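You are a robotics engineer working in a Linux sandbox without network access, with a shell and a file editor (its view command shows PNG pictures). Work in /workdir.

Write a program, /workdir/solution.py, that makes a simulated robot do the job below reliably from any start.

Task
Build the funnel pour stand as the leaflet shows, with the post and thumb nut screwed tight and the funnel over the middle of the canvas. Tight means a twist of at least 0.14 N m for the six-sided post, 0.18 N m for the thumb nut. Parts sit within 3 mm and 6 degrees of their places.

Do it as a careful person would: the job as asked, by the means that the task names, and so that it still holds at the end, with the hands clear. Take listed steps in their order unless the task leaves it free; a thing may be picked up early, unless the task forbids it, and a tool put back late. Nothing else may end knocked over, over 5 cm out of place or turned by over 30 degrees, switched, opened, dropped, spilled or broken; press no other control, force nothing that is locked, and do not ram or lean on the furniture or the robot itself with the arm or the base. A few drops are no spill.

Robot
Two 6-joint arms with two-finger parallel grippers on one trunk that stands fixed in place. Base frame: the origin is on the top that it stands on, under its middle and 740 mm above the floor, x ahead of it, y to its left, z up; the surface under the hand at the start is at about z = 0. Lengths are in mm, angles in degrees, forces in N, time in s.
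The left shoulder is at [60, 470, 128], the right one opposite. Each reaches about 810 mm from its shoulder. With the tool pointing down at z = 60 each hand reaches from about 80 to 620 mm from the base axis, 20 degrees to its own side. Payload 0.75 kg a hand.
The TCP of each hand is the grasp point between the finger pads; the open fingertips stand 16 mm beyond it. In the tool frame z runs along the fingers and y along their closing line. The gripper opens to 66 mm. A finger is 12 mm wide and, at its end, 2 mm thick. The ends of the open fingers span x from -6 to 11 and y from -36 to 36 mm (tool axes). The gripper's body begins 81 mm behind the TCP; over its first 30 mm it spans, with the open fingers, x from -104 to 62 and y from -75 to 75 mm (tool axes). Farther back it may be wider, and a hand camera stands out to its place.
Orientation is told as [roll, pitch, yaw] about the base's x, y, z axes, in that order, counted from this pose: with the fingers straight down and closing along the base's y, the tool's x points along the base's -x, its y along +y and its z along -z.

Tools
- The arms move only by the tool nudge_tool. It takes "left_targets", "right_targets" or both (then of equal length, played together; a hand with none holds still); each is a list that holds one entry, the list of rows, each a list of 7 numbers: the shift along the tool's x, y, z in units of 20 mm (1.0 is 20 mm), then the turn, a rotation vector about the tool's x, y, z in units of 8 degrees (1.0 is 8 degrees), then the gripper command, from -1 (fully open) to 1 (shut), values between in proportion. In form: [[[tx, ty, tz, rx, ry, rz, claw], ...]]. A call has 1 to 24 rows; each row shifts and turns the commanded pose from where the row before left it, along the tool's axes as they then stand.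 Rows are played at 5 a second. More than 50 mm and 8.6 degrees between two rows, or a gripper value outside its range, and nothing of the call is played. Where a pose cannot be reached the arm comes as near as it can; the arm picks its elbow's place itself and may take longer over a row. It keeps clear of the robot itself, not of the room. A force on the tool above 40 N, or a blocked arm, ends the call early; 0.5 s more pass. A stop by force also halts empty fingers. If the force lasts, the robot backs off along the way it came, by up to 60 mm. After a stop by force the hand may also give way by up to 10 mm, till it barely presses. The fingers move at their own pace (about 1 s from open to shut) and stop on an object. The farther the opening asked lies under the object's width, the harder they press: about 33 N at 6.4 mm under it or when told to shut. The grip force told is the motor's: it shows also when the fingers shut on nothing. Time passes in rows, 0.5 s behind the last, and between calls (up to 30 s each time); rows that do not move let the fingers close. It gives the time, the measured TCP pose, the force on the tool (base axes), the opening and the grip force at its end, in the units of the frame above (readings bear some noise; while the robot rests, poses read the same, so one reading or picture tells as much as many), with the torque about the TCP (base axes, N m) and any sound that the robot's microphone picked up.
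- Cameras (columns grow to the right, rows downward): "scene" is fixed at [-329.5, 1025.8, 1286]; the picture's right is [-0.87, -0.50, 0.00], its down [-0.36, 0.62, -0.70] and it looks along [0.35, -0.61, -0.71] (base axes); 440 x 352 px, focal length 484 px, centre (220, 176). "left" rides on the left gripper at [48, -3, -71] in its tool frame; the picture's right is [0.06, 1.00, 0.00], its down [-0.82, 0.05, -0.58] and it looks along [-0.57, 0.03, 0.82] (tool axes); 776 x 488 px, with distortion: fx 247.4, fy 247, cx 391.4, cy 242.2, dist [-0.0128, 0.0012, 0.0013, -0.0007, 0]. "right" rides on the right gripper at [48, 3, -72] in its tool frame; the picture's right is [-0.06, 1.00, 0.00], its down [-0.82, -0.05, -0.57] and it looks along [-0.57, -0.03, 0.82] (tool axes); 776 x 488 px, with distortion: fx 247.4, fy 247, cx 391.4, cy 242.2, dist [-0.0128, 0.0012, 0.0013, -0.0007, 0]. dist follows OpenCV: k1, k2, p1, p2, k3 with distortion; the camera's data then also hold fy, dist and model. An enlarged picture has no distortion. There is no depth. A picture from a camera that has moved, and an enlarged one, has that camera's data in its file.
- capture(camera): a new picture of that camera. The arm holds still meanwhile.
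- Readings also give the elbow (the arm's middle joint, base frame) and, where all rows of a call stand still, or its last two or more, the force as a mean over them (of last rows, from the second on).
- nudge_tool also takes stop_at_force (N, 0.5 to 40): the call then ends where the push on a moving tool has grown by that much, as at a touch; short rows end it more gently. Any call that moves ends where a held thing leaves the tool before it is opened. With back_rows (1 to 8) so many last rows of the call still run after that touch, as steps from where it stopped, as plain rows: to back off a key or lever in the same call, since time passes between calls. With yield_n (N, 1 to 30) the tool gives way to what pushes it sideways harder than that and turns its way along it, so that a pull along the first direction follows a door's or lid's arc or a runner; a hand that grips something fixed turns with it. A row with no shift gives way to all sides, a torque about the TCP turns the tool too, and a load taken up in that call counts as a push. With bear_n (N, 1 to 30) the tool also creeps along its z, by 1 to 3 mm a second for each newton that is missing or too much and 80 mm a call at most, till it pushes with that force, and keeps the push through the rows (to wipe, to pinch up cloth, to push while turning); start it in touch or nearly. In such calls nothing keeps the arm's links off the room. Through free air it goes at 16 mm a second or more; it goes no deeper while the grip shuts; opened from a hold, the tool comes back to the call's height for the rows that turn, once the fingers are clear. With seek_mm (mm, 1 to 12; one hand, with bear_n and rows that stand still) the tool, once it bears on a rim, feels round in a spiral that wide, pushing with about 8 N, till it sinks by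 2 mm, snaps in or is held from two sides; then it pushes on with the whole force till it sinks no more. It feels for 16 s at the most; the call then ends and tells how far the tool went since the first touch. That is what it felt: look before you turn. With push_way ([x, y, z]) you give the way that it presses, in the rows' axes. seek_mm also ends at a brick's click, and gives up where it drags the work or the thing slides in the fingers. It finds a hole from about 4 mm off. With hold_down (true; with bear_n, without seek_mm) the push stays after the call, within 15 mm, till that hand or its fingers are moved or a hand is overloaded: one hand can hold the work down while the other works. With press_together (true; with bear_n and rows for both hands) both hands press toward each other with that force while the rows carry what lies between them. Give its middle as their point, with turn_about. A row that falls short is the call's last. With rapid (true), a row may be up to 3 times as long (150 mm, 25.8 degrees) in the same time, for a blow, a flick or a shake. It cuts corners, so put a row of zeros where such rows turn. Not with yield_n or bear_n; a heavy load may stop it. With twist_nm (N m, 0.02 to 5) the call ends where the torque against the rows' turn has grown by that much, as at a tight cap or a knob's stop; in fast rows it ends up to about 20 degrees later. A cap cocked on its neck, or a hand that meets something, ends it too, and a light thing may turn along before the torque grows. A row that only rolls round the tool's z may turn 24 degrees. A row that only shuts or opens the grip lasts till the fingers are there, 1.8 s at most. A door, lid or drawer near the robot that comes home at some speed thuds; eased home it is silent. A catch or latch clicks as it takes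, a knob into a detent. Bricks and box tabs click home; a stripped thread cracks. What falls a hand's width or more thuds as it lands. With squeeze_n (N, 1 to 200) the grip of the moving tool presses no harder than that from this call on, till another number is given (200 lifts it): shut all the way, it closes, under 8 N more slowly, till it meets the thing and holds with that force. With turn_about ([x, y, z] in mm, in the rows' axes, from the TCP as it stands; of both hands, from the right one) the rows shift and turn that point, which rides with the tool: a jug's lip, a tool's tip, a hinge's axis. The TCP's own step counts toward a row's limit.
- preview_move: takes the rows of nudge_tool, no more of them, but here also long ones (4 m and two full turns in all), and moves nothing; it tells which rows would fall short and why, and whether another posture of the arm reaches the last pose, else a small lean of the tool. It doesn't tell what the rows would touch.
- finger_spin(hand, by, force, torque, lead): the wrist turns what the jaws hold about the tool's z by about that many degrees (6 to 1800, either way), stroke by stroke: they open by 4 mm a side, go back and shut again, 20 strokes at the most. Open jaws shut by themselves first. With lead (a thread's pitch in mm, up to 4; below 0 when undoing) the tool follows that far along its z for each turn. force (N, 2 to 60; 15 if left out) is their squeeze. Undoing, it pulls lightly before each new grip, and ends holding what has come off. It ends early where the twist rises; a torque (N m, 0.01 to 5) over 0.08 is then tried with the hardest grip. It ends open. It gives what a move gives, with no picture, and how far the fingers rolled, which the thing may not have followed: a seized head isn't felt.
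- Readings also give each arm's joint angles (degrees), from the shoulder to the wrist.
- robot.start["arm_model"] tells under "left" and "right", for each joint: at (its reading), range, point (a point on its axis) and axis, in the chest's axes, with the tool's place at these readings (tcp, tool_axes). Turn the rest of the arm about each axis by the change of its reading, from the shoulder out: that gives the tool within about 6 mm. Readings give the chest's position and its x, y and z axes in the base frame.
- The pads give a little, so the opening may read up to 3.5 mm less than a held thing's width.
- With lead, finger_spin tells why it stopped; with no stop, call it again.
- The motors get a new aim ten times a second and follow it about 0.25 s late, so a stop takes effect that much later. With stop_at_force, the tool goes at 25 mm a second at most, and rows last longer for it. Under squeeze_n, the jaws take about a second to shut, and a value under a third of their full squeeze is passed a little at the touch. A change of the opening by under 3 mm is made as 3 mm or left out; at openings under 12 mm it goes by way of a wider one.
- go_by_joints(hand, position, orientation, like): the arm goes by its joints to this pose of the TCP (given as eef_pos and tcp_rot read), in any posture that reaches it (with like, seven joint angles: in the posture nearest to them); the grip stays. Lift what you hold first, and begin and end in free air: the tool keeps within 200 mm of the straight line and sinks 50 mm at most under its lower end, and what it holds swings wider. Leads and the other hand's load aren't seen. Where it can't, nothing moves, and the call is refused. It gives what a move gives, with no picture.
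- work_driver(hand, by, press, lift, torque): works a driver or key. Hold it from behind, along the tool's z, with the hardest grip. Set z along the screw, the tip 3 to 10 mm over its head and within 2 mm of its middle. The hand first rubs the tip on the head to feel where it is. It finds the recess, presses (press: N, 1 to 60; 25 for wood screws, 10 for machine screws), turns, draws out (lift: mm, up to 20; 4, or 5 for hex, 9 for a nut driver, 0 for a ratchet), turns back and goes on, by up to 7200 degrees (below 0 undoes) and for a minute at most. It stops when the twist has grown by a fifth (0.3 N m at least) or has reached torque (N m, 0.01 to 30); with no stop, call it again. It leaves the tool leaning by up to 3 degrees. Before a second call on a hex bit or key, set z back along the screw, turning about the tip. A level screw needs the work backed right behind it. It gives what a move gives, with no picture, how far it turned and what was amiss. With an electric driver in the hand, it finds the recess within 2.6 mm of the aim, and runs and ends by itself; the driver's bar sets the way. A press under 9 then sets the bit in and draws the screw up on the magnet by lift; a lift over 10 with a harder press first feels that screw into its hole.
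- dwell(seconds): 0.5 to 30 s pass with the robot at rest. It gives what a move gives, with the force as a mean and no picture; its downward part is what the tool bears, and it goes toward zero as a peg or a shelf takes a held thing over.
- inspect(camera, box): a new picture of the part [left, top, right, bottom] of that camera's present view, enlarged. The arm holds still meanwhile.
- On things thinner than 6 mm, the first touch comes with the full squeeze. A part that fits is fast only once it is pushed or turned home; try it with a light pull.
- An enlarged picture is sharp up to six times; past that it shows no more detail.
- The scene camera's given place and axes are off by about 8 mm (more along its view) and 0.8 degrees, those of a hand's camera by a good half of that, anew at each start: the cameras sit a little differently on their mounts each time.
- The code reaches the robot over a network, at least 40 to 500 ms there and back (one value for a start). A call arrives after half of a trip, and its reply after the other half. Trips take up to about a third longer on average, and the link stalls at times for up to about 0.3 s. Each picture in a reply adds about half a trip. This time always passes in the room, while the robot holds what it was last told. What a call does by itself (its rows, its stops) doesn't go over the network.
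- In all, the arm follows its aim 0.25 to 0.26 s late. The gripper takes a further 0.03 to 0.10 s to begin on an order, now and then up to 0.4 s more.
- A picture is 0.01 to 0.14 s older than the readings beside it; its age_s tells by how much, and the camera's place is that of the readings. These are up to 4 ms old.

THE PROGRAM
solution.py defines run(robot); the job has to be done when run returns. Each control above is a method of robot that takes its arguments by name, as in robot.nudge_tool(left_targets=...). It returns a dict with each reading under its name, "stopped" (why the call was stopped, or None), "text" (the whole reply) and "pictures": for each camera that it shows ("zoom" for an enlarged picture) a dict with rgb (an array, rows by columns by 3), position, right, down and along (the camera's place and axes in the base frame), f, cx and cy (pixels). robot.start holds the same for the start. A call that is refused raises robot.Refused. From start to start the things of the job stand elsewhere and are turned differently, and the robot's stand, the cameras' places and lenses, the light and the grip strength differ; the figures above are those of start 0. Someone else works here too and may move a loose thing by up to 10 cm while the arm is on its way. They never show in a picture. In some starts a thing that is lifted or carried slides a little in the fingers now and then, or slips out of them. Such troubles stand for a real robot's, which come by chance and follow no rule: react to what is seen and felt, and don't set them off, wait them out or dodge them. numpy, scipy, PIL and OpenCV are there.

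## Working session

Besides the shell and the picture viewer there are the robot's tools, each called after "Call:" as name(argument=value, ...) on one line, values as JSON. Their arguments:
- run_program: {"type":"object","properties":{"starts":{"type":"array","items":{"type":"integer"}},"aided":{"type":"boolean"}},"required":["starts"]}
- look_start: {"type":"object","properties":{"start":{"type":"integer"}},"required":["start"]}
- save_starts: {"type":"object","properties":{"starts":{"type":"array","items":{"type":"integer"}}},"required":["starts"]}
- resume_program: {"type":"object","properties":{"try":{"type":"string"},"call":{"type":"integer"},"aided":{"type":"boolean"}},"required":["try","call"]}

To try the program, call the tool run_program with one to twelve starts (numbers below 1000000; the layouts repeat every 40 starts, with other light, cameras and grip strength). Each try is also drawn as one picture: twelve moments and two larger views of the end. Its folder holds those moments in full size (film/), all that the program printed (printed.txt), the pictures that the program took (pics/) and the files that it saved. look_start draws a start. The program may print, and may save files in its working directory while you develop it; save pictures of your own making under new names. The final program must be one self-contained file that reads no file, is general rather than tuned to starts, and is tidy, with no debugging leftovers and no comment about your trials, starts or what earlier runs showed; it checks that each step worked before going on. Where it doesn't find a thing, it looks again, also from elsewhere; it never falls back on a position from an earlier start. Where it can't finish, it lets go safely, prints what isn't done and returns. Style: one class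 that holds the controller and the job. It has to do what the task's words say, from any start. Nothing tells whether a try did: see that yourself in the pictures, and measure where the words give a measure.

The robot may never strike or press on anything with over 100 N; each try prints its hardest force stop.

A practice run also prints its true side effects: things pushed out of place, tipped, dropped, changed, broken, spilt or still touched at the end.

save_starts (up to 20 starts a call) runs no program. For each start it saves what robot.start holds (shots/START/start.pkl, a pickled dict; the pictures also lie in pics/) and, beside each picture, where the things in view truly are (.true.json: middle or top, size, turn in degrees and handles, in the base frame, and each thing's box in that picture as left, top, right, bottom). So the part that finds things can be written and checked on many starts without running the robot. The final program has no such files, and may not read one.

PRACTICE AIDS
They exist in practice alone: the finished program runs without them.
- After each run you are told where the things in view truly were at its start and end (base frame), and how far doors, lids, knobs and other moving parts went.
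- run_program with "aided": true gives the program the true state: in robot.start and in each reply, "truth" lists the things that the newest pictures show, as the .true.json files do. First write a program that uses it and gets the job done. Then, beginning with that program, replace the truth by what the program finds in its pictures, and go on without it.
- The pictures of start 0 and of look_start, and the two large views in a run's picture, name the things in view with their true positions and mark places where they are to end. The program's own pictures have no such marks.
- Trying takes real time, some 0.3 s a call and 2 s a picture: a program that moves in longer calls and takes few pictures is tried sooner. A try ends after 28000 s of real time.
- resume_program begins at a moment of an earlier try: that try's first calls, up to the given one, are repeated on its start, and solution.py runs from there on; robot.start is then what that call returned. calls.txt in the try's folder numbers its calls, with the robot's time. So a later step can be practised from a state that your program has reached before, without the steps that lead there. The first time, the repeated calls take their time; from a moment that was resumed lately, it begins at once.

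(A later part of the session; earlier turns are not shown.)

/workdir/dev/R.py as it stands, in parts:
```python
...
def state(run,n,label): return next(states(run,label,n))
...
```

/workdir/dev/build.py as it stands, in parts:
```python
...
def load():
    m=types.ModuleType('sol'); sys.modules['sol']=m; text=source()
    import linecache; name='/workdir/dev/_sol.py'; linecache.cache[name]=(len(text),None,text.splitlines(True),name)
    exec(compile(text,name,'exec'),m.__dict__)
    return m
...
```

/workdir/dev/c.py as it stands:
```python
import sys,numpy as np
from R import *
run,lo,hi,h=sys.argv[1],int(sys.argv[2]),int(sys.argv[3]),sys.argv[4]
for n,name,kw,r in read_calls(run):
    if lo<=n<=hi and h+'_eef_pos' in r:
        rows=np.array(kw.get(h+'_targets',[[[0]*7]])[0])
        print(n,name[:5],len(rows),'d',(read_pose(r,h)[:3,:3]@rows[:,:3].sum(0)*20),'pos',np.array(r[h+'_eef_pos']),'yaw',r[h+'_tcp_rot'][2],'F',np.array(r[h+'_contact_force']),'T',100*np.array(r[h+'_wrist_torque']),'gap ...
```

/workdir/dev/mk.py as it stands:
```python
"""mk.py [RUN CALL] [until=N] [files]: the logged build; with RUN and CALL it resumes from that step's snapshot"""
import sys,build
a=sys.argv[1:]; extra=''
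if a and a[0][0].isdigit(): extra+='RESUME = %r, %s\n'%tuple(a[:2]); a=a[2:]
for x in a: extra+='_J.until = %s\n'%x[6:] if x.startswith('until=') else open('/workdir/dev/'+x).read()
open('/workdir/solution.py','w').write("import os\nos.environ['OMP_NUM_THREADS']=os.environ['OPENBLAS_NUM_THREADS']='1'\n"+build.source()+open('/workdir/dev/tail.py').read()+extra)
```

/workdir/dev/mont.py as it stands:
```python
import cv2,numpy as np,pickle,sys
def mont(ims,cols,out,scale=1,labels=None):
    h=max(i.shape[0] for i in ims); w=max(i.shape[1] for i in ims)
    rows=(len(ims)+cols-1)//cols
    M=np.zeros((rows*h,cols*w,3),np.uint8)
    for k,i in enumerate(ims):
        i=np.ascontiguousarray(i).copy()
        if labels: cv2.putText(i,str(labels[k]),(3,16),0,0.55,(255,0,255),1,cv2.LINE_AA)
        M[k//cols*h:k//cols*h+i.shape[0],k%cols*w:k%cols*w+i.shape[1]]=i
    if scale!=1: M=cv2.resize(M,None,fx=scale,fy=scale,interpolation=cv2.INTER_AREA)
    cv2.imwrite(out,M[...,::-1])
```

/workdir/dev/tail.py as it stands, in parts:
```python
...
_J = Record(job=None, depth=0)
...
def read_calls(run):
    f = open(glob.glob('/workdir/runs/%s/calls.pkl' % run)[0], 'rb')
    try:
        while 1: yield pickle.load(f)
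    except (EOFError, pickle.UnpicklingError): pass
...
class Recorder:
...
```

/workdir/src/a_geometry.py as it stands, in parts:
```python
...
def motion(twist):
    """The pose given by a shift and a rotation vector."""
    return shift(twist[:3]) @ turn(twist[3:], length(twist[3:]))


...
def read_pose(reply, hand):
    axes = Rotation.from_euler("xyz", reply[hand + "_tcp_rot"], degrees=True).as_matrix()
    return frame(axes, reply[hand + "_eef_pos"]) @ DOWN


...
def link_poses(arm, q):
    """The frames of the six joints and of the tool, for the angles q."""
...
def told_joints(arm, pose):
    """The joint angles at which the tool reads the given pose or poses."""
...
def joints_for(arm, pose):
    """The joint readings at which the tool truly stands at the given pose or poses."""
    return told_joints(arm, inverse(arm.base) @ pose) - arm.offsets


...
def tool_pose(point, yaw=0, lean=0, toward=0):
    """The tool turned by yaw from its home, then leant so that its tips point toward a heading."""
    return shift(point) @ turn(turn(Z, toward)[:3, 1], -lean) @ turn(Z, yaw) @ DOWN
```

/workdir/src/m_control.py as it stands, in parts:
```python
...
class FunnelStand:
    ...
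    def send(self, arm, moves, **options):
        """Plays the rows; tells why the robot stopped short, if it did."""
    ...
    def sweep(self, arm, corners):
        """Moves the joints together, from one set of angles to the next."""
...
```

```bash
cd /workdir/runs; cut -c1-150 028_start3/out.txt | grep -v "on_seat False\|confirm\|track_pan True\|take_hold" | awk '/STEP 3/{p=1} p' | head -230
```

```text
#99   STEP 3
#99   install riser
#109    find riser [409.3 333.3   6.5] t0 h-4 0.81/0.94 
#109    plan_move left 0.0 pick [409.3 333.2  30.5] lean 0>93 place [224.4  48.1  31.1] lean 0>167  
#118    insert left riser
#123      measure_grip in tool [-0.9  0.2 23.8] axis [ -4.1   0.1 -99.9] 0.76 
#129      lower True miss [-0.  -1.1  0.1] F[ 1.1 -3.5  8.5] gap 23.1 
#141    find riser [224.3  47.8   9.4] t1 h97 0.77/0.05 
#141    on_seat True [-0.3  0.3  0.7] 
#141  STEP 4
#141  install riser
#149    find riser [399.9 169.4   5.9] t0 h134 0.75/0.92 
#149    plan_move left 0.0 pick [399.9 169.3  29.9] lean 0>-13 place [207.2 -71.2  32.2] lean 0>45  
#162    insert left riser
#167      measure_grip in tool [ 0.5  0.3 23.6] axis [ -4.   -0.1 -99.9] 0.72 
#173      STOP stopped in row 3 (left hand): it sank and bears again, or is held from two sides; the comm ouch: [-1.1, 2.4, -11.3]
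#176      STOP stopped in row 3 (left hand): it sank and bears again, or is held from two sides; the comm touch: [-0.6, 1.3, -8.6]
#176      lower True miss [-0.3 -1.1 -0.2] F[-1.8  7.4 -0.5] gap 22.6 
#188    find riser [207.6 -71.    8.8] t1 h-127 0.79/0.02 
#188    on_seat True [ 0.9 -0.4  0.6] 
#188  STEP 5
#188  install riser
#198    find riser [369.2 225.3   5.5] t0 h104 0.75/0.89 
#198    plan_move left 0.5 pick [371.1 225.1  29.3] lean 15>176 place [152.8  60.2  32.1] lean 15>-83  
#211    insert left riser
#217      measure_grip in tool [ 5.8  0.3 24.5] axis [-32.6   0.2 -94.5] 0.72 
#223      lower True miss [ 0.3 -1.2  0.5] F[ 0.7  0.6 13.4] gap 22.4 
#235    find riser [152.8  56.5   8.8] t1 h55 0.75/-0.05 
#235    on_seat True [0.6 0.4 0.4] 
#235  STEP 6
#235  install riser
#243    find riser [266.5 182.7   6.1] t0 h-3 0.74/0.74 
#243    plan_move left 0.9 pick [266.2 180.9  29.8] lean 15>80 place [135.5 -59.7  32.1] lean 15>-82  
#253    insert left riser
#259      measure_grip in tool [ 4.3  0.4 23.1] axis [-28.8  -1.  -95.8] 0.67 
#265      lower True miss [-0.   0.2  0.7] F[-0.9  1.   9.3] gap 23.3 
#277    find riser [135.7 -59.9   9.2] t1 h-145 0.76/0.03 
#277    on_seat True [ 0.1 -0.9  0.8] 
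#277  STEP 7
#277  install_canvas
#287    find canvas [299.1 277.4  42. ] t0 h89 0.73/0.87 
#287    move_canvas canvas
#287      plan_canvas 4.8 pick [299.7 214.2  50. ] lean 90>79 tilt 30 place [187.1  57.2  46.1] lean 90>-108 tilt 25 (4s)
#305      measure_grip in tool [14.2 -8.2 66.9] axis [  0.2 100.    0.6] 0.73 
#321    find canvas [182.7  -1.6  39. ] t0 h-99 0.65/0.20 
#321    shove 0.0
#334    = left from [192.7  86.4  58.9] lean 1>-27 by [ -1.5 -11.3   0. ] got [ -1.8 -12.6   0. ] 
#343    find canvas [184.5  -7.5  38.6] t0 h-97 0.68/0.18 
#343    shove 0.0
#356    = left from [247.2 -15.4  59.8] lean 1>-33 by [-10.5   1.5  -0.1] got [-11.8   0.5   0. ] 
#366    find canvas [179.1  -6.7  39. ] t0 h-98 0.68/0.19 
#366  STEP 8
#366  install post
#374    find post [ 405.8 -333.6    7.2] t0 h0 0.71/0.16 
#374    plan_move right 0.0 pick [ 405.6 -333.7   82.2] lean 0>17 place [283.7 -20.1  88.7] lean 1>-38  
#385    insert right post
#393      measure_grip in tool [-0.   0.1 74.1] axis [  -1.5    0.8 -100. ] 0.82 
#399      lower True miss [-0.  0.  1.] F[ 2.7  4.7 11. ] gap 20.2 
#403    route NONE [285.  -21.5 133.4] lean 1>-142 -> [283.3 -49.1 240.7] lean 10>90 
#403    SETBACK there is no free way
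#403  recover
#406  STEP 8
#406  install post
#415    find post [284.9 -20.8  12.8] t0 h47 0.64/0.21 
#415    on_seat True [-0.5  0.7  3.5] 
#415  tighten post
#455    STOP stopped in row 6 (right hand): the torque grew by the amount asked; the commanded pose is 
#455    roll q5 -55 T[-23.  19.   8.] F[3.1 5.  3.5] gap 20.7 
#465    STOP stopped in row 5 (right hand): the torque grew by the amount asked; the commanded pose is 
#465    roll q5 -105 T[-60. -37. -12.] F[1.7 4.8 1.5] gap 21.4 
#467    STOP stopped in row 3 (right hand): the torque grew by the amount asked; the commanded pose is 
#467    roll q5 -98 T[-37. -71. -24.] F[1.9 5.  2.4] gap 20.7 
#479  find post [282.6 -23.1   8.5] t1 h-52 0.65/0.12 
#479  STEP 9
#479  install sleeve
#487    find sleeve [ 351.8 -170.2    4.4] t4 h-53 0.56/0.24 
#487    plan_move right 1.0 pick [ 349.9 -171.9   40. ] lean 22>-19 place [283.4 -25.8 112.2] lean 23>65  
#498    insert right sleeve
#503      measure_grip in tool [13.9  0.3 30.1] axis [-35.5   1.5 -93.5] 0.89 
#503      track_base [284.6 -23.8   7.4] t0 h-52 0.64 
#513      lower True miss [-0.6  0.1  1.3] F[ 0.1 -2.8  7.2] gap 17.9 
#525    find sleeve [284.3 -23.7  76.9] t0 h-13 0.80/0.60 
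#525    on_seat True [ 0.3 -0.4  1.2] 
#525  STEP 10
#525  install ring arm
#533    find ring arm [ 363.9 -336.     6.9] t0 h-173 0.74/0.92 
#533    plan_move right 0.0 pick [ 363.9 -335.9   27.8] lean 0>-49 place [284.7 -23.2 146.7] lean 0>-70  
#543    insert right ring arm
#547      measure_grip in tool [ 1.2  0.2 18.9] axis [ -3.5   2.3 -99.9] 0.49 
#547      track_base [284.8 -23.8   6.1] t0 h-53 0.51 
#557      STOP stopped in row 3 (right hand): it sank and bears again, or is held from two sides; the com uch: [-0.9, -1.0, -18.9]
#560      lower False miss [-0.8 -0.7  3. ] F[ 1.8  8.2 19.3] gap 21.4 
#564      measure_grip in tool [-0.8 -0.3 20.8] axis [ -1.9   5.9 -99.8] 0.78 
#564      track_base [285.2 -24.1   6. ] t0 h-54 0.54 
#574      lower True miss [0.7 0.2 1.6] F[ 6.   9.5 13.2] gap 21.2 
#586    find ring arm [284.5 -24.7 127.4] t3 h180 0.63/0.68 
#586    on_seat True [ 0.9  2.1 -1. ] 
#586  STEP 11
#586  install nut
#594    find nut [ 153.4 -287.1    0.8] t2 h-111 0.78/0.92 
#594    plan_move right 0.0 pick [ 153.2 -287.2   19.8] lean 0>106 place [285.2 -22.5 172.4] lean 0>-143  
#603    insert right nut
#608      measure_grip in tool [ 0.8  0.5 19.6] axis [  -0.4    0.8 -100. ] 0.82 
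#608      track_base [284.5 -25.4   7.6] t0 h-54 0.55 
#613      lower True miss [ 0.4  0.1 -0.1] F[ 4.8  8.7 14.4] gap 28.9 
#626    find nut [285.3 -24.2 153.1] t1 h56 0.77/0.86 
#626    on_seat True [-1.   2.2  7.1] 
#626  tighten nut
#680    STOP stopped in row 18 (right hand): the torque grew by the amount asked; the commanded pose is
#680    roll q5 18 T[-25.  23. -13.] F[3.2 7.4 3.6] gap 27.0 
#682    STOP stopped in row 3 (right hand): the torque grew by the amount asked; the commanded pose is 
#682    roll q5 20 T[-21.  24.  -8.] F[3.6 9.5 5.5] gap 27.0 
#694  find nut [284.3 -25.6 146.4] t1 h-126 0.65/0.54 
#702  find ring arm [285.  -25.9 126.8] t0 h178 0.71/0.69 
#702  ring_offset 6.80 
#702  shove 15.0
#716  = left from [180.1 -21.8 143.9] lean 0>-88 by [ 1.2 12.4  0. ] got [ 1.4 14.   0. ] 
#716  tighten nut
#727    STOP stopped in row 5 (right hand): the torque grew by the amount asked; the commanded pose is 
#727    roll q5 -108 T[-30.  25.  -5.] F[3.4 8.4 2.6] gap 27.0 
#729    STOP stopped in row 3 (right hand): the torque grew by the amount asked; the commanded pose is 
#729    roll q5 -106 T[-30.  26. -10.] F[5.  8.6 4.4] gap 27.0 
#741  find ring arm [285.4 -25.9 128. ] t1 h170 0.67/0.64 
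#741  ring_offset -1.24 
#741  shove 15.0
#756  = left from [181.9  -8.  144.6] lean 0>62 by [ -1.6 -16.9   0. ] got [ -0.5 -13.8  -0. ] 
#756  tighten nut
#765    STOP stopped in row 7 (right hand): the torque grew by the amount asked; the commanded pose is 
#765    roll q5 -64 T[  2.   9. -11.] F[3.  8.3 3.3] gap 27.0 
#767    STOP stopped in row 3 (right hand): the torque grew by the amount asked; the commanded pose is 
#767    roll q5 -63 T[-22.   9. -10.] F[4.  9.  3.8] gap 27.0 
#779  find ring arm [285.  -25.7 127.3] t1 h171 0.66/0.63 
#779  ring_offset -0.10 
#779  STEP 12
#779  install funnel
#787    find funnel [ 416.2 -171.8   12.6] t73 h20 0.65/0.83 
#787    plan_move right 8.4 pick [ 463.9 -135.3   36.3] lean 29>-71 place [176.8 -11.9 149.7] lean 68>36  
#796    insert right funnel
#801      measure_grip in tool [-58.7  -0.2  29.3] axis [ 93.2   1.7 -36.3] 0.70 
#801      track_base [285.6 -26.2 127.4] t0 h170 0.83 
#807      lower True miss [0.1 1.  0.7] F[-0.5  0.1  6.6] gap 53.6 
#810    route NONE [142.6 -34.7 166.4] lean 70>35 -> [153.7  -5.8 235.3] lean 10>-0 
#810    SETBACK there is no free way
#810  recover
#812  STEP 12
#812  install funnel
#812    route NONE [108.6 -58.3 180.7] lean 70>35 -> [153.7  -5.8 235.3] lean 10>-0 
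#812    SETBACK there is no free way
#812  recover
#814  STEP 12
#814  install funnel
#822    find funnel [181.9  -8.   85.9] t0 h72 0.62/0.77 (3s)
#822    on_seat True [-2.1 -0.7  0.9] 
#822  STEP 13
#822  install divider
#830    find divider [ 346.4 -258.2    7.1] t0 h-75 0.73/0.91 
#830    plan_move right 0.0 pick [ 346.3 -258.2   51.1] lean 0>14 place [182.2  -8.4 182.9] lean 1>123  
#842    insert right divider
#847      measure_grip in tool [-1.3  0.9 45.1] axis [   0.6   -0.8 -100. ] 0.86 
#847      track_base [181.8  -8.   85.6] t0 h-43 0.57 
#857      STOP stopped in row 3 (right hand): it sank and bears again, or is held from two sides; the com  touch: [0.4, 1.0, -6.9]
#860      lower True miss [ 0.7  5.2 -2.1] F[ -2.5 -10.7   6.2] gap 12.4 
#872    find divider [185.5   0.  136.6] t4 h164 0.30/0.20 
#872    find divider [281.6 -78.5   7.6] t32 h-158 0.30/0.28 
#872    search divider
#881      find divider [315.7 199.3  84.3] t111 h-1 0.27/0.30 
#890      find divider None 
#900      find divider None 
#910      find divider None 
#920      find divider [314.2 356.5  85.7] t118 h83 0.21/0.08 
#930      find divider None 
#940      find divider [249.7 526.8  31.4] t115 h18 0.22/0.15 
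#950      find divider None 
#960      find divider [344.3 435.7   4.9] t8 h98 0.17/0.16 
#960      SETBACK the divider isn't to be found
#960  recover
#962  STEP 13
#962  install divider
#971    find divider [180.1 -21.  146.7] t39 h172 0.70/0.91 
#971    plan_move left 0.8 pick [184.4   4.3 182.1] lean 24>-101 place [182.5  -5.4 182.5] lean 14>-98  
#982    insert left divider
#988      measure_grip in tool [10.   0.4 47.2] axis [-23.2  -0.5 -97.3] 0.79 
#988      track_base [182.6  -5.5  85.7] t1 h-43 0.26 
#994      STOP stopped in row 3 (left hand): it sank and bears again, or is held from two sides; the comm ouch: [2.7, -0.5, -10.9]
#997      STOP stopped in row 3 (left hand): it sank and bears again, or is held from two sides; the comm ouch: [-3.0, -6.6, -8.8]
#997      lower False miss [ -1.8 -12.4  -2.6] F[ 1.2 -2.2  2.4] gap 12.6 
#1003     measure_grip in tool [27.8  0.9 31.3] axis [-82.6  -1.9 -56.3] 0.80 
#1003     track_base [181.4  -7.2  85.5] t1 h-42 0.64 
#1010     STOP stopped in row 3 (left hand): it sank and bears again, or is held from two sides; the comm  touch: [1.5, 0.8, -5.4]
#1013     STOP stopped in row 3 (left hand): it sank and bears again, or is held from two sides; the comm touch: [-0.8, 1.6, -5.6]
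#1013     lower False miss [ 0.  -3.7  6.6] F[ 1.   0.7 -1. ] gap 12.6 
#1017     measure_grip in tool [17.3  0.2 40.4] axis [-50.    0.1 -86.6] 0.81 
#1017     track_pan False [206.  -12.8  -0.1] t0 h-99 0.00/0.00 
#1017     SETBACK the pan has moved
#1017 recover
#1018   set_down left
#1024     measure_grip in tool [16.9  0.4 40.9] axis [-48.7  -0.6 -87.3] 0.83 
#1028 STEP 13
#1028 install divider
#1037   find divider [155.9 205.4   0.6] t0 h20 0.79/0.94 
#1037   plan_move left 0.0 pick [155.9 205.4  44.6] lean 0>147 place [181.2  -6.2 182.5] lean 0>-81  
#1048   insert left divider
#1053     measure_grip in tool [ 1.3  0.4 42.3] axis [   0.5   -0.5 -100. ] 0.77 
#1053     track_base [181.3  -7.5  85.5] t0 h-42 0.33 
#1062     STOP stopped in row 3 (left hand): it sank and bears again, or is held from two sides; the comm touch: [2.0, -4.7, -7.0]
#1062     lower False miss [ 1.8 -4.7 13.6] F[ 2.7 -9.6  4.5] gap 12.6 
#1067     measure_grip in tool [10.3  1.6 40.5] axis [-29.3  -4.2 -95.5] 0.74 
#1067     track_base [180.3 -10.3  85.7] t0 h-42 0.72 
#1074     lower True miss [-0.9 -1.1 -0.7] F[ 2.3 -8.9  9.2] gap 12.6 
#1086   find divider [180.1 -11.2 137.6] t0 h171 0.86/0.90 
#1086   on_seat True [ 0.9 -0.3 -1.8] 
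#1086 STEP 14
#1086 STEP 15
#1087 END t=1966 cpu=139 mem=386
```

```bash
cd /workdir; cat dev/truth.py; python3 -c "
import json,glob
f=sorted(glob.glob('shots/2/pics/*scene*.true.json'))[0]
d=json.load(open(f))
for t in (d if isinstance(d,list) else d.items()): print(t)
"; grep -n "truth" dev/p1[012].py | head -20
```

```text
import json
def truth(s):
    d={}
    for c in ['scene','left','right']:
        t=json.load(open(f'/workdir/shots/{s}/pics/000_{c}.true.json'))
        for x in t['things']:
            d[(x['name'],tuple(x.get('centre',[])))]=x
    o={}
    for k in sorted(d): o.setdefault(k[0],[]).append(d[k])
    return o
('time_s', 0.0)
('things', [{'name': 'drip pan', 'centre': [305.0, 10.0, 11.0], 'size': [220.0, 220.0, 22.0], 'yaw': -90.0, 'tilt': 0, 'foot_top_z': [0.0, 22.0], 'box': [181, 169, 260, 227]}, {'name': 'canvas riser', 'centre': [233.0, 168.0, 21.0], 'size': [28.0, 28.0, 30.0], 'yaw': -152.0, 'tilt': 0, 'foot_top_z': [6.0, 36.0], 'box': [198, 219, 206, 232]}, {'name': 'canvas riser', 'centre': [331.0, 141.0, 12.0], 'size': [28.0, 28.0, 30.0], 'yaw': 0.0, 'tilt': 94, 'foot_top_z': [-7.0, 32.0], 'box': [181, 205, 190, 216]}, {'name': 'canvas riser', 'centre': [392.0, 276.0, 21.0], 'size': [28.0, 28.0, 30.0], 'yaw': 80.0, 'tilt': 0, 'foot_top_z': [6.0, 36.0], 'box': [139, 216, 147, 228]}, {'name': 'canvas riser', 'centre': [342.0, 226.0, 21.0], 'size': [28.0, 28.0, 30.0], 'yaw': 100.0, 'tilt': 0, 'foot_top_z': [6.0, 36.0]}, {'name': 'small canvas', 'centre': [275.0, 275.0, 49.0], 'size': [150.0, 100.0, 16.0], 'yaw': -90.0, 'tilt': 0, 'foot_top_z': [41.0, 57.0], 'box': [139, 214, 197, 253]}, {'name': 'spacer sleeve', 'centre': [435.0, -288.0, 31.0], 'size': [20.0, 20.0, 50.0], 'yaw': -30.0, 'tilt': 0, 'foot_top_z': [6.0, 56.0], 'box': [236, 136,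 241, 148]}, {'name': 'ring arm', 'centre': [285.0, -300.0, 16.0], 'size': [56.0, 145.0, 20.0], 'yaw': -90.0, 'tilt': 0, 'foot_top_z': [6.0, 26.0], 'box': [255, 148, 288, 168]}, {'name': 'pouring funnel', 'centre': [431.0, -154.0, 43.0], 'size': [56.0, 56.0, 74.0], 'yaw': -74.0, 'tilt': 0, 'foot_top_z': [6.0, 80.0], 'box': [210, 142, 225, 163]}, {'name': 'funnel divider', 'centre': [330.0, -164.0, 28.0], 'size': [47.0, 47.0, 43.0], 'yaw': -59.0, 'tilt': 0, 'foot_top_z': [6.0, 49.0], 'box': [234, 161, 247, 175]}, {'name': 'six-sided post', 'centre': [405.0, -335.0, 82.0], 'size': [24.0, 24.0, 151.0], 'yaw': 90.0, 'tilt': 0, 'foot_top_z': [6.0, 157.0], 'box': [248, 116, 255, 147]}, {'name': 'thumb nut', 'centre': [211.0, -240.0, 14.0], 'size': [30.0, 30.0, 15.0], 'yaw': 13.0, 'tilt': 0, 'foot_top_z': [6.0, 21.0], 'box': [274, 168, 283, 175]}, {'name': 'funnel board', 'centre': [315.0, -255.0, 31.0], 'size': [220.0, 250.0, 62.0], 'yaw': -90.0, 'tilt': 0, 'foot_top_z': [0.0, 62.0], 'box': [215, 140, 301, 189]}, {'name': 'riser board', 'centre': [315.0, 275.0, 21.0], 'size': [220.0, 250.0, 41.0], 'yaw': -90.0, 'tilt': 0, 'foot_top_z': [0.0, 41.0], 'box': [107, 203, 213, 270]}, {'name': 'funnel stand leaflet', 'centre': [588.0, 4.0, 133.0], 'size': [420.0, 193.0, 265.0], 'yaw': -88.0, 'tilt': 0, 'foot_top_z': [0.0, 265.0], 'box': [97, 84, 211, 205]}, {'name': 'red painting t-shirt', 'centre': [256.0, -529.0, 35.0], 'corners': [[171.0, -580.0, 59.0], [254.0, -626.0, 31.0], [379.0, -511.0, 5.0], [286.0, -414.0, 3.0]], 'top_z': 103.0, 'own_corners': [[197.0, -553.0, 1.0], [247.0, -506.0, 1.0], [362.0, -539.0, 1.0], [281.0, -568.0, 1.0]], 'lies_open': 0.17, 'neck': [272.0, -550.0, 77.0], 'box': [279, 113, 335, 150]}])
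```

```bash
cd /workdir/dev; python3 c.py 028_start3 846 862 right | cut -c1-170; python3 c.py 028_start3 1053 1076 left | cut -c1-170; cd ../runs;  cut -c1-150 028_start36/out.txt | awk '/STEP 8/{p=1} p' | head -50
```

```text
848 nudge 2 d [-0.2  1.7 -9. ] pos [182.7 -10.4 217.3] yaw 76.6 F [ -2.5 -11.3  -4. ] T [30.  3. 10.] gap 12.4 
849 nudge 2 d [ 1.7 -2.5  2.2] pos [182.7 -10.7 215.8] yaw 76.6 F [3.2 9.  4.9] T [9. 8. 0.] gap 12.4 
850 nudge 2 d [ 0.2 -1.9  9.7] pos [183.5 -12.2 216.6] yaw 77.1 F [ 2.3 10.2 -0.9] T [10.  5.  1.] gap 12.4 
851 nudge 2 d [-1.3  1.2  0.8] pos [183.8 -11.7 219.1] yaw 76.7 F [ 3.6 13.   1. ] T [8. 9. 3.] gap 12.4 
852 nudge 3 d [ -0.4   1.5 -11.3] pos [183.6 -10.4 213.8] yaw 76.7 F [ 4.2 13.5  6.4] T [-29.  16.   5.] gap 12.4 
853 nudge 3 d [ 0.5 -0.9 -4.5] pos [182.6 -10.9 209.9] yaw 76.7 F [ 2.4 11.5  4.7] T [-27.  -8.  -2.] gap 12.4 
854 nudge 4 d [ 0.4 -1.3 -1.4] pos [183.4 -11.9 204.2] yaw 76.7 F [ 4.8 19.2  6. ] T [-31.   0.  -1.] gap 12.4 
855 nudge 6 d [ -1.2   0.5 -11.3] pos [183.1 -10.6 198.5] yaw 76.7 F [ 4.4 18.6 10.2] T [-38.   5.  -3.] gap 12.4 
856 nudge 5 d [  0.2   1.8 -15.4] pos [183.4  -9.  193. ] yaw 76.7 F [ 3.4 13.3 14.5] T [-36.   4.   3.] gap 12.4 
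857 nudge 3 d [0. 0. 0.] pos [183.7  -8.  185.8] yaw 76.8 F [-2.  -7.  -3.8] T [ 20. -19.  -1.] gap 12.4 stopped in row 3 (right hand): it sank and bears again, or is hel
858 nudge 3 d [0.1 1.4 3.4] pos [184.   -7.8 190.7] yaw 76.8 F [ -3.7 -16.8  -7.2] T [35. -5. -4.] gap 12.4 
859 nudge 5 d [-0.5 -0.3 -5.7] pos [184.1  -6.5 189.3] yaw 76.8 F [0.8 2.3 4.6] T [-11.  10.   2.] gap 12.4 
860 nudge 3 d [0. 0. 0.] pos [183.9  -5.6 183.4] yaw 75.6 F [ -2.5 -10.7   6.2] T [ 33. -15.  -1.] gap 12.4 
861 nudge 2 d [0.3 1.2 9.9] pos [184.   -5.6 183.5] yaw 75.5 F [1.3 2.  4.1] T [-15.   3.   0.] gap 12.4 
862 nudge 2 d [0. 0. 0.] pos [181.5  -5.  183.3] yaw 75.8 F [0.6 2.5 3. ] T [-31.  -4.  -1.] gap 26.4 
1054 nudge 2 d [-0.4 -3.1 -8.2] pos [178.8 -14.2 215. ] yaw -70.0 F [-4.7 19.2 -7.1] T [17. 10. -5.] gap 12.6 
1055 nudge 2 d [-0.4  4.3  9.6] pos [179.5 -14.8 214.7] yaw -70.0 F [  6.4 -24.4   7.5] T [24. 19. -1.] gap 12.6 
1056 nudge 2 d [-0.1  2.4 -0.8] pos [179.  -12.6 214.1] yaw -70.0 F [  5.7 -22.5   7. ] T [21. 12. -4.] gap 12.6 
1057 nudge 2 d [ 0.8 -2.1 -0.1] pos [178.8 -13.5 214.2] yaw -70.0 F [ 1.3 -4.7 -1.8] T [ 10. -11.   5.] gap 12.6 
1058 nudge 3 d [ 0.8  0.  -4.3] pos [179.3 -15.2 210.7] yaw -70.0 F [  6.3 -23.6   7.6] T [24. 10.  2.] gap 12.6 
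1059 nudge 3 d [ 0.   1.7 -4.3] pos [178.8 -13.9 204.6] yaw -70.0 F [  5.3 -24.2   7.7] T [22.  8.  1.] gap 12.6 
1060 nudge 4 d [ 0.5  0.3 -6.7] pos [179.3 -12.9 202.9] yaw -70.2 F [  2.7 -14.1   4.4] T [-25.  -6.   4.] gap 12.6 
1061 nudge 4 d [ -0.8  -2.2 -16.4] pos [178.9 -13.4 202.7] yaw -70.0 F [ 1.5 -8.2 16.8] T [46. -4.  0.] gap 12.6 
1062 nudge 3 d [0. 0. 0.] pos [181.  -18.2 195.6] yaw -70.1 F [ 2.7 -9.6  4.5] T [26. 13. -1.] gap 12.6 stopped in row 3 (left hand): it sank and bears again, or is held 
1063 nudge 5 d [ 0.3 -0.4 26.4] pos [180.7 -17.  223.2] yaw -70.1 F [-3.8 18.7 -9. ] T [-27.  -3.   0.] gap 12.6 
1064 nudge 2 d [-1.5  3.6 -2.1] pos [179.5 -13.  222.6] yaw -69.7 F [ -5.5  20.1 -10. ] T [-22. -19.  -1.] gap 12.6 
1065 dwell 1 d [0. 0. 0.] pos [179.5 -13.1 222.7] yaw -69.7 F [-4.4 19.4 -9.5] T [-22. -16.   0.] gap 12.6 
1068 nudge 4 d [-3.9  3.5  0.1] pos [177.7 -14.1 216.1] yaw -69.9 F [  5.6 -17.3   5. ] T [17. -2. -1.] gap 12.6 
1069 nudge 2 d [ 0.1  1.5 -1.3] pos [177.4 -13.5 213.6] yaw -69.9 F [  5.2 -17.9   5.7] T [25. -1.  1.] gap 12.6 
1070 nudge 2 d [ 0.5  0.9 -2.8] pos [176.5 -12.4 211.2] yaw -69.2 F [  5.1 -17.6   3.8] T [19. 19. -5.] gap 12.6 
1071 nudge 3 d [  2.3  -1.8 -15.4] pos [179.  -12.3 208.6] yaw -69.8 F [ 0.8 -2.6  5.3] T [21. -4.  0.] gap 12.6 
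1072 nudge 5 d [-3.6 -0.8 -9.7] pos [176.1 -13.  199.6] yaw -69.3 F [ 1.2 -1.4  5.3] T [23. 18. -1.] gap 12.6 
1073 nudge 6 d [  1.3   0.4 -11.8] pos [176.2 -13.4 188.5] yaw -69.2 F [ 0.7 -2.2  4.8] T [25.  8.  2.] gap 12.6 
1074 nudge 4 d [-0.1  0.2 -5.2] pos [176.4 -13.8 182.2] yaw -69.4 F [ 2.3 -8.9  9.2] T [30. -4.  8.] gap 12.6 
1075 nudge 2 d [-0.9 -1.1  2.5] pos [176.3 -14.2 182.1] yaw -69.2 F [ 2.8 -5.1  6. ] T [20. 13. -4.] gap 12.6 
1076 nudge 2 d [0. 0. 0.] pos [175.8 -14.  181.7] yaw -69.2 F [ 1.8 -4.   4.5] T [19. 11.  4.] gap 25.7 
#320  STEP 8
#320  install post
#329    find post [ 406.7 -358.3    5.3] t0 h-0 0.72/0.17 
#329    on_seat False [-390.1 -137.6   -1.9] 
#329    plan_move right 0.0 pick [ 406.9 -358.6   80.3] lean 0>129 place [190.8  -6.1  88.5] lean 0>177  
#333    confirm [ 406.7 -358.1    5.2] t0 h0 0.69 
#337    take_hold post in tool [ 0.9 -0.4 73.6] F[3.4 1.4 6.6] gap 20.3 
#338    insert right post
#344      measure_grip in tool [ 1.4  0.2 73.2] axis [  -1.     0.8 -100. ] 0.83 
#344      track_pan True [268.3   9.9   0.5] t0 h102 0.72/0.85 
#353      STOP stopped in row 3 (right hand): it sank and bears again, or is held from two sides; the com ouch: [-1.4, -3.7, -9.4]
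#355      lower True miss [-1.2 -0.8  2.4] F[-0.9 -3.5  0.4] gap 20.3 
#368    track_pan True [268.7  10.5  -0.1] t0 h102 0.60/0.64 
#368    find post [188.7  -8.7  15.5] t0 h-6 0.56/-0.09 
#368    on_seat False [-1.2  2.2  8. ] 
#368    plan_move right 0.0 pick [188.7  -8.5  90.5] lean 0>79 place [190.3  -7.   87.8] lean 0>27  
#373    confirm [189.8  -7.4  15.3] t0 h-7 0.76 
#379    take_hold post in tool [ 0.5  0.6 74.7] F[ 6.5 18.8  0.2] gap 20.3 
#380    insert right post
#380      SETBACK a pose is out of reach
#380  recover
#381    set_down right
#382      STOP stopped in row 6 (right hand): the held thing left the tool; the commanded pose is now the
#382      SETBACK the post slipped from the fingers
#382  STEP 8
#382  install post
#382    route NONE [186.7 -12.6 191.8] lean 0>159 -> [183.8 -46.9 344.6] lean 10>90 
#382    SETBACK there is no free way
#382  recover
#385  STEP 8
#385  install post
#394    track_pan True [262.2  -3.2   0.1] t0 h108 0.64/0.93 
#394    find post [176.9 -14.7 118.7] t1 h-13 0.33/0.15 
#394    find post [ 250.5 -119.6   19.8] t92 h-142 0.22/0.01 
#394    search post
#404      find post [216.4 -91.2  64.5] t90 h165 0.22/0.08 (3s)
#413      find post [ 194.9 -224.5   11.9] t87 h-147 0.26/0.17 (3s)
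#423      find post [332.5 248.9  15.2] t88 h-173 0.27/0.22 
#434      find post [ 497.4 -159.3   20.6] t95 h-32 0.29/0.27 
#444      find post [506.6  57.7  16. ] t93 h-22 0.33/0.37 
#454      find post [ 199.2 -372.4    8. ] t85 h156 0.21/0.21 
#464      find post [200.  328.2   9.5] t85 h-42 0.23/0.19 
#474      find post [ 358.7 -297.8   74.1] t95 h74 0.41/0.26 
#484      find post [421.1 387.5  23.3] t92 h173 0.17/0.19 
#484      SETBACK the post isn't to be found
#484  recover
#486  HALT
#486  END t=866 cpu=102 mem=339
```

```bash
cd /workdir/dev; cat > w1.py <<'EOF'
from R import *
import sys
def jac(arm,q):
    L=link_poses(arm,q); tcp=L[-1][:3,3]; J=[]
    for link,ax in zip(L,(2,1,1,2,1,2)):
        a=link[:3,ax]; J.append(np.r_[np.cross(a,tcp-link[:3,3])/1000,a])
    return np.array(J)
def table(run,hand):
    J,_=state(run,60,'step'); arm=getattr(J,hand); out=[]; cmd=None
    for n,name,kw,r in read_calls(run):
        if hand+'_eef_pos' not in r: continue
        P=read_pose(r,hand); q=told_joints(arm,P)
        tau=-jac(arm,q)@np.r_[r[hand+'_contact_force'],r[hand+'_wrist_torque']]
        if cmd is None: cmd=P.copy()
        rows=np.array(kw.get(hand+'_targets',[[]])[0]).reshape(-1,7)
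        before=told_joints(arm,cmd)
        for row in rows: cmd=cmd@motion(np.r_[row[:3]*20,row[3:6]*8])
        stop=bool(r.get('stopped')) and len(rows)>0
        if stop: cmd=P.copy()
        out.append((n,len(rows),q,told_joints(arm,cmd),told_joints(arm,cmd)-before,tau,stop,r['t'],np.abs(rows[:,:6]).sum()))
    return arm,out
if __name__=='__main__':
    np.set_printoptions(precision=2,linewidth=220,suppress=True,floatmode='fixed',sign=' ')
    arm,T=table(sys.argv[1],sys.argv[4]); last=None
    for n,k,q,c,dc,tau,stop,t,_ in T:
        if int(sys.argv[2])<=n<=int(sys.argv[3]): print(n,k,'dc',dc[:5],'dq',(q-last)[:5],'lag',(c-q)[:5],'tau',tau[:5],'STOP'*stop)
        last=q
EOF
python3 w1.py 028_start3 838 857 right; python3 w1.py 028_start3 1047 1062 left
```

```text
838 2 dc [-0.22 -1.37 -0.12  0.56 -0.42] dq [ 0.03  0.01 -0.14  0.46  0.06] lag [-0.05 -1.26  0.06 -0.45 -0.42] tau [-0.28 -2.31 -1.69 -0.01 -0.16] 
839 2 dc [-0.17 -0.25  0.30 -0.20 -0.16] dq [-0.21 -0.58 -0.01 -0.02 -0.39] lag [ 0.00 -0.93  0.37 -0.63 -0.19] tau [ 0.03 -0.58  2.17  0.05  1.46] 
840 6 dc [ 0.19  3.90  2.48 -0.01 -4.43] dq [ 0.01  2.75  2.18  0.11 -4.41] lag [ 0.19  0.22  0.67 -0.74 -0.22] tau [ 0.02  1.71  1.79  0.03  0.11] 
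841 2 dc [ 0.00  0.00  0.00  0.00  0.00] dq [-0.04  0.04  0.03  0.22 -0.16] lag [ 0.22  0.18  0.64 -0.96 -0.06] tau [-0.20  1.94  2.00 -0.05  0.14] 
842 6 dc [-0.00 -3.59 -2.71 -0.02  5.01] dq [ 0.10 -2.11 -2.06 -0.25  4.79] lag [ 0.12 -1.30 -0.01 -0.73  0.16] tau [-0.02 -2.41 -1.59  0.10  0.40] 
843 24 dc [ 25.40   9.94 -41.56   0.29  31.77] dq [ 25.42   8.11 -40.95  -0.15  31.56] lag [ 0.10  0.54 -0.61 -0.29  0.37] tau [ 0.22 -1.32 -4.30  0.13 -2.56] 
844 9 dc [ 13.39   8.47 -13.45   0.18   4.40] dq [ 13.54   8.39 -13.39  -0.29   4.52] lag [-0.06  0.62 -0.68  0.18  0.25] tau [-0.10 -2.28 -5.14  0.08 -3.27] 
845 0 dc [ 0.00  0.00  0.00  0.00  0.00] dq [ 0.00  0.03 -0.09  0.00  0.06] lag [-0.06  0.59 -0.59  0.18  0.19] tau [ 0.20 -1.89 -4.75  0.20 -3.15] 
848 2 dc [ 0.35  0.87  0.34 -0.64 -0.35] dq [ 0.21  0.88  0.08 -0.43 -0.28] lag [ 0.08  0.58 -0.32 -0.03  0.12] tau [ 0.14 -0.59 -2.72 -0.01 -2.02] 
849 2 dc [-0.27 -0.21 -0.09 -0.03  0.56] dq [-0.00  0.23 -0.08 -0.01  0.25] lag [-0.18  0.14 -0.34 -0.05  0.43] tau [ 0.37  1.56  3.02  0.04  1.95] 
850 2 dc [-0.08 -1.28  0.18 -0.02 -0.23] dq [-0.13 -0.11  0.02 -0.02  0.29] lag [-0.13 -1.03 -0.18 -0.04 -0.09] tau [-0.22 -1.27  1.47 -0.17  2.17] 
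851 2 dc [ 0.18 -0.13  0.06  0.02 -0.34] dq [-0.03 -0.31  0.00  0.03 -0.30] lag [ 0.08 -0.86 -0.12 -0.05 -0.13] tau [ 0.01 -0.70  2.46 -0.10  2.75] 
852 3 dc [ 0.10  0.72  1.02 -0.01 -0.89] dq [ 0.19 -0.06  1.12 -0.30 -1.27] lag [-0.00 -0.07 -0.22  0.23  0.24] tau [ 0.21  1.51  3.87  0.01  2.49] 
853 3 dc [-0.28  0.09  0.74  0.47 -0.37] dq [-0.02 -0.03  0.81  0.29 -0.46] lag [-0.26  0.04 -0.29  0.41  0.34] tau [-0.29  1.03  3.10  0.00  2.09] 
854 4 dc [-0.07 -0.98  1.84 -0.06 -1.63] dq [-0.16  0.01  1.08  0.08 -0.69] lag [-0.17 -0.95  0.47  0.26 -0.60] tau [-0.16  1.04  4.87 -0.02  3.63] 
855 6 dc [ 0.22 -0.26  2.57 -0.14 -2.40] dq [ 0.06 -0.68  2.16  0.03 -2.49] lag [-0.01 -0.54  0.88  0.09 -0.51] tau [-0.24  3.12  6.10 -0.10  3.43] 
856 5 dc [ 0.04  1.44  0.66 -0.01 -0.61] dq [ 0.01 -0.02  1.09  0.01 -1.47] lag [ 0.02  0.92  0.45  0.07  0.34] tau [-0.10  5.67  6.55 -0.02  2.40] 
857 3 dc [-0.03 -0.82  0.76 -0.07 -1.76] dq [-0.00  0.10  1.22  0.00 -1.42] lag [ 0.00  0.00  0.00  0.00  0.00] tau [-0.05 -1.15 -2.30  0.12 -1.22] STOP
1047 2 dc [ 0.00  0.00  0.00  0.00  0.00] dq [-0.20  0.29  0.04  0.45  0.09] lag [-0.06  0.72  0.31 -0.06 -0.17] tau [-0.10  0.56 -0.58  0.07 -0.44] 
1048 6 dc [ 0.08 -4.00 -2.80  0.04  5.76] dq [ 0.01 -3.03 -1.88  0.06  5.27] lag [ 0.01 -0.25 -0.61 -0.08  0.33] tau [ 0.20 -1.94 -1.92 -0.00  0.12] 
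1049 24 dc [ -2.80  14.24 -46.64  -0.27  32.16] dq [ -2.57  13.36 -46.57  -0.26  32.20] lag [-0.21  0.63 -0.68 -0.10  0.28] tau [ 0.21 -1.62 -4.31 -0.02 -2.13] 
1050 16 dc [ -2.69  20.02 -31.31  -0.21  10.25] dq [ -2.72  20.03 -31.33  -0.22  10.58] lag [-0.19  0.62 -0.67 -0.09 -0.04] tau [ 0.24 -2.14 -5.21  0.05 -3.77] 
1051 0 dc [ 0.00  0.00  0.00  0.00  0.00] dq [-0.00  0.03 -0.08  0.00  0.04] lag [-0.18  0.59 -0.59 -0.09 -0.09] tau [-0.31 -1.82 -4.85 -0.18 -3.66] 
1054 2 dc [-0.25  0.96 -0.04  0.29 -0.41] dq [-0.24  1.14 -0.53  0.06 -0.01] lag [-0.20  0.42 -0.10  0.14 -0.48] tau [ 0.05 -2.01 -5.19  0.04 -4.17] 
1055 2 dc [-0.02 -1.70  0.99  0.23 -0.27] dq [-0.07 -0.07  0.18  0.34 -0.37] lag [-0.14 -1.22  0.71  0.04 -0.38] tau [-0.18  1.28  5.66  0.07  4.80] 
1056 2 dc [ 0.17 -0.10  0.31 -0.28  0.40] dq [ 0.03 -0.08  0.24 -0.06  0.44] lag [-0.00 -1.23  0.78 -0.17 -0.41] tau [-0.03  1.25  5.27  0.06  4.43] 
1057 2 dc [ 0.04 -0.02  0.07 -0.04 -0.70] dq [-0.02  0.03 -0.07 -0.08 -0.17] lag [ 0.05 -1.29  0.92 -0.13 -0.94] tau [-0.12 -1.39  0.11 -0.17  0.90] 
1058 3 dc [ 0.04 -0.22  1.20  0.11 -1.06] dq [ 0.03 -0.08  0.81 -0.06 -1.14] lag [ 0.06 -1.43  1.31  0.04 -0.85] tau [-0.26  1.52  5.71 -0.04  4.66] 
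1059 3 dc [ 0.01 -0.30  1.32  0.10 -0.69] dq [-0.05 -0.44  1.91  0.08 -1.26] lag [ 0.12 -1.29  0.71  0.06 -0.27] tau [ 0.30  1.71  6.01  0.17  4.75] 
1060 4 dc [ 0.06 -0.18  1.58  0.02 -1.28] dq [ 0.11 -0.77  1.62 -0.06 -1.35] lag [ 0.07 -0.69  0.67  0.13 -0.20] tau [ 0.34  1.37  3.93  0.16  3.15] 
1061 4 dc [-0.15  1.43  0.76  0.00 -0.66] dq [-0.16 -0.16  0.31  0.24 -0.43] lag [ 0.08  0.90  1.12 -0.11 -0.43] tau [ 0.25  7.31  6.05 -0.03  1.35] 
1062 3 dc [ 0.01 -0.21 -0.89  0.15 -0.99] dq [ 0.08  0.70  0.23  0.04 -1.42] lag [ 0.00  0.00  0.00  0.00  0.00] tau [-0.15  1.31  2.78  0.01  1.75] STOP
```

```bash
cd /workdir/dev; cat > w2.py <<'EOF'
from w1 import *
import matplotlib
EOF
python3 -c "import matplotlib" 2>&1; cat > w2.py <<'EOF'
from w1 import *
np.set_printoptions(precision=2,linewidth=220,suppress=True,floatmode='fixed',sign=' ')
im=np.full((6*130,1500,3),255,np.uint8)
arm,T=table('028_start3','left'); T=[t for t in T if t[1]>0 and t[0]>95]
for i,(n,k,q,c,dc,tau,stop,t,a) in enumerate(T):
    for j in range(6):
        y0=65+130*j; cv2.line(im,(0,y0),(1500,y0),(200,200,200)); 
        col=(255,0,0) if dc[j]>1.5 else (0,0,255) if dc[j]<-1.5 else (0,160,0) if a==0 else (120,120,120)
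        cv2.circle(im,(10+i*4,int(y0-35*(c-q)[j])),2,col,-1)
    if stop: cv2.line(im,(10+i*4,0),(10+i*4,780),(0,0,0))
cv2.imwrite('/workdir/pics/a.png',im[...,::-1]); print(len(T))
EOF
python3 w2.py
```

```text
Traceback (most recent call last):
  File "<string>", line 1, in <module>
    import matplotlib
ModuleNotFoundError: No module named 'matplotlib'
274
```

View /workdir/pics/a.png

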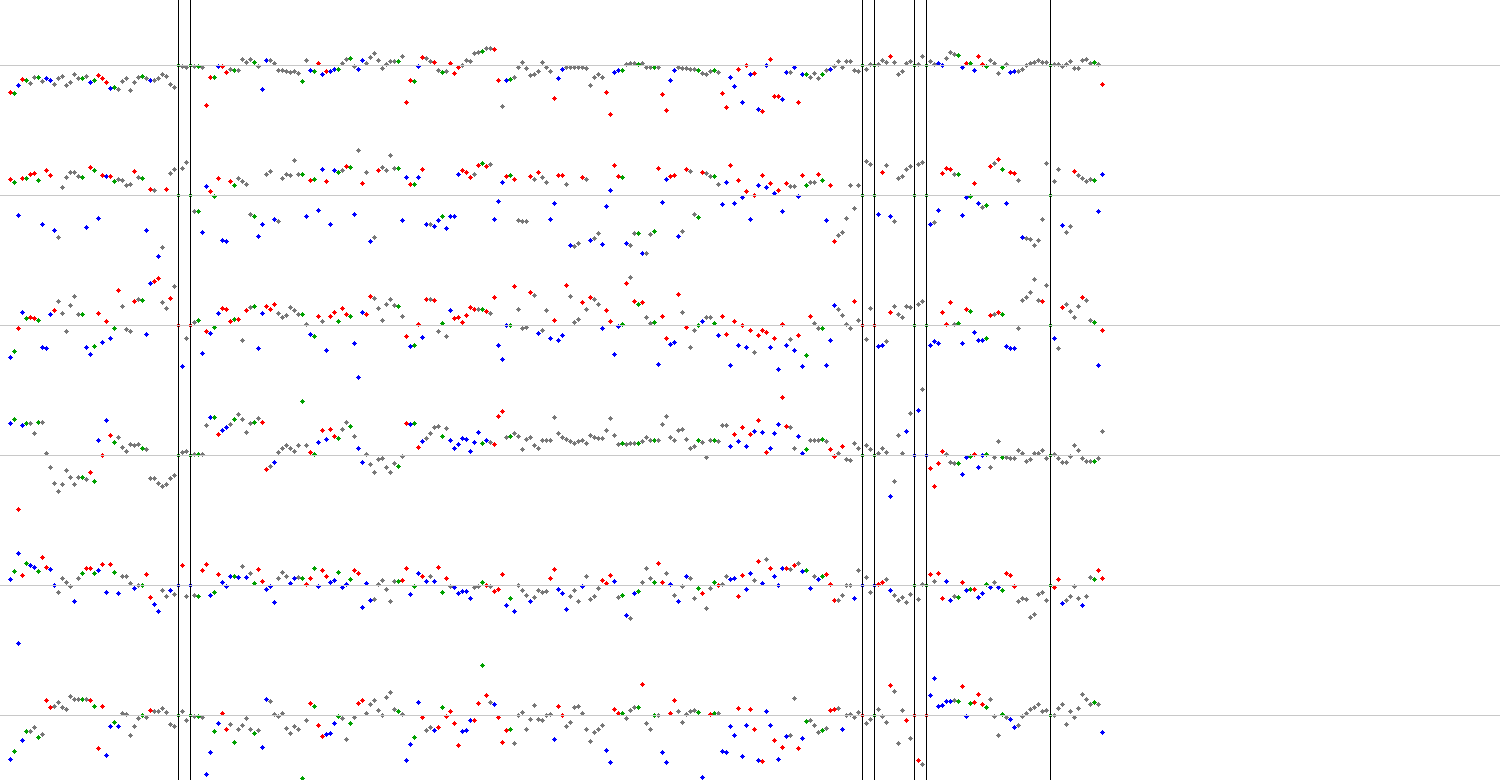

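```bash
cd /workdir/dev; cat > x1.py <<'EOF'

def run(robot):
    rec = Recorder(robot); J = _J.job = FunnelStand(rec); arm = J.right
    J.sweep(J.left, [joints_for(J.left, tool_pose((200, 350, 260)))])
    J.sweep(arm, [joints_for(arm, tool_pose((250, -20, 215), 60))])
    out = []
    def go(tag, v, n, **k):
        J.send(arm, n * [np.r_[np.array(v) / n, 0, 0, 0]], **k); out.append((tag, arm.tool.copy(), arm.q.copy(), J.reading['t']))
    for i in range(20): go('z1', (0, 0, 0), 1)
    for i in range(12): go('z8', (0, 0, 0), 8)
    for i in range(10):
        go('up', (0, 0, -40), 4); go('d1', (0, 0, 28), 5); go('d2', (0, 0, 4), 2); go('d3', (0, 0, 4), 2); go('d4', (0, 0, 4), 2)
    for i in range(10):
        go('Up', (0, 0, -40), 4); go('D1', (0, 0, 40), 14)
    for i in range(8):
        go('UP', (0, 0, -40), 4); go('S1', (0, 0, 40), 14, stop_at_force=39)
    pickle.dump(out, open('x.pkl', 'wb'))
EOF
python3 mk.py x1.py
```

```text
(no output)
```

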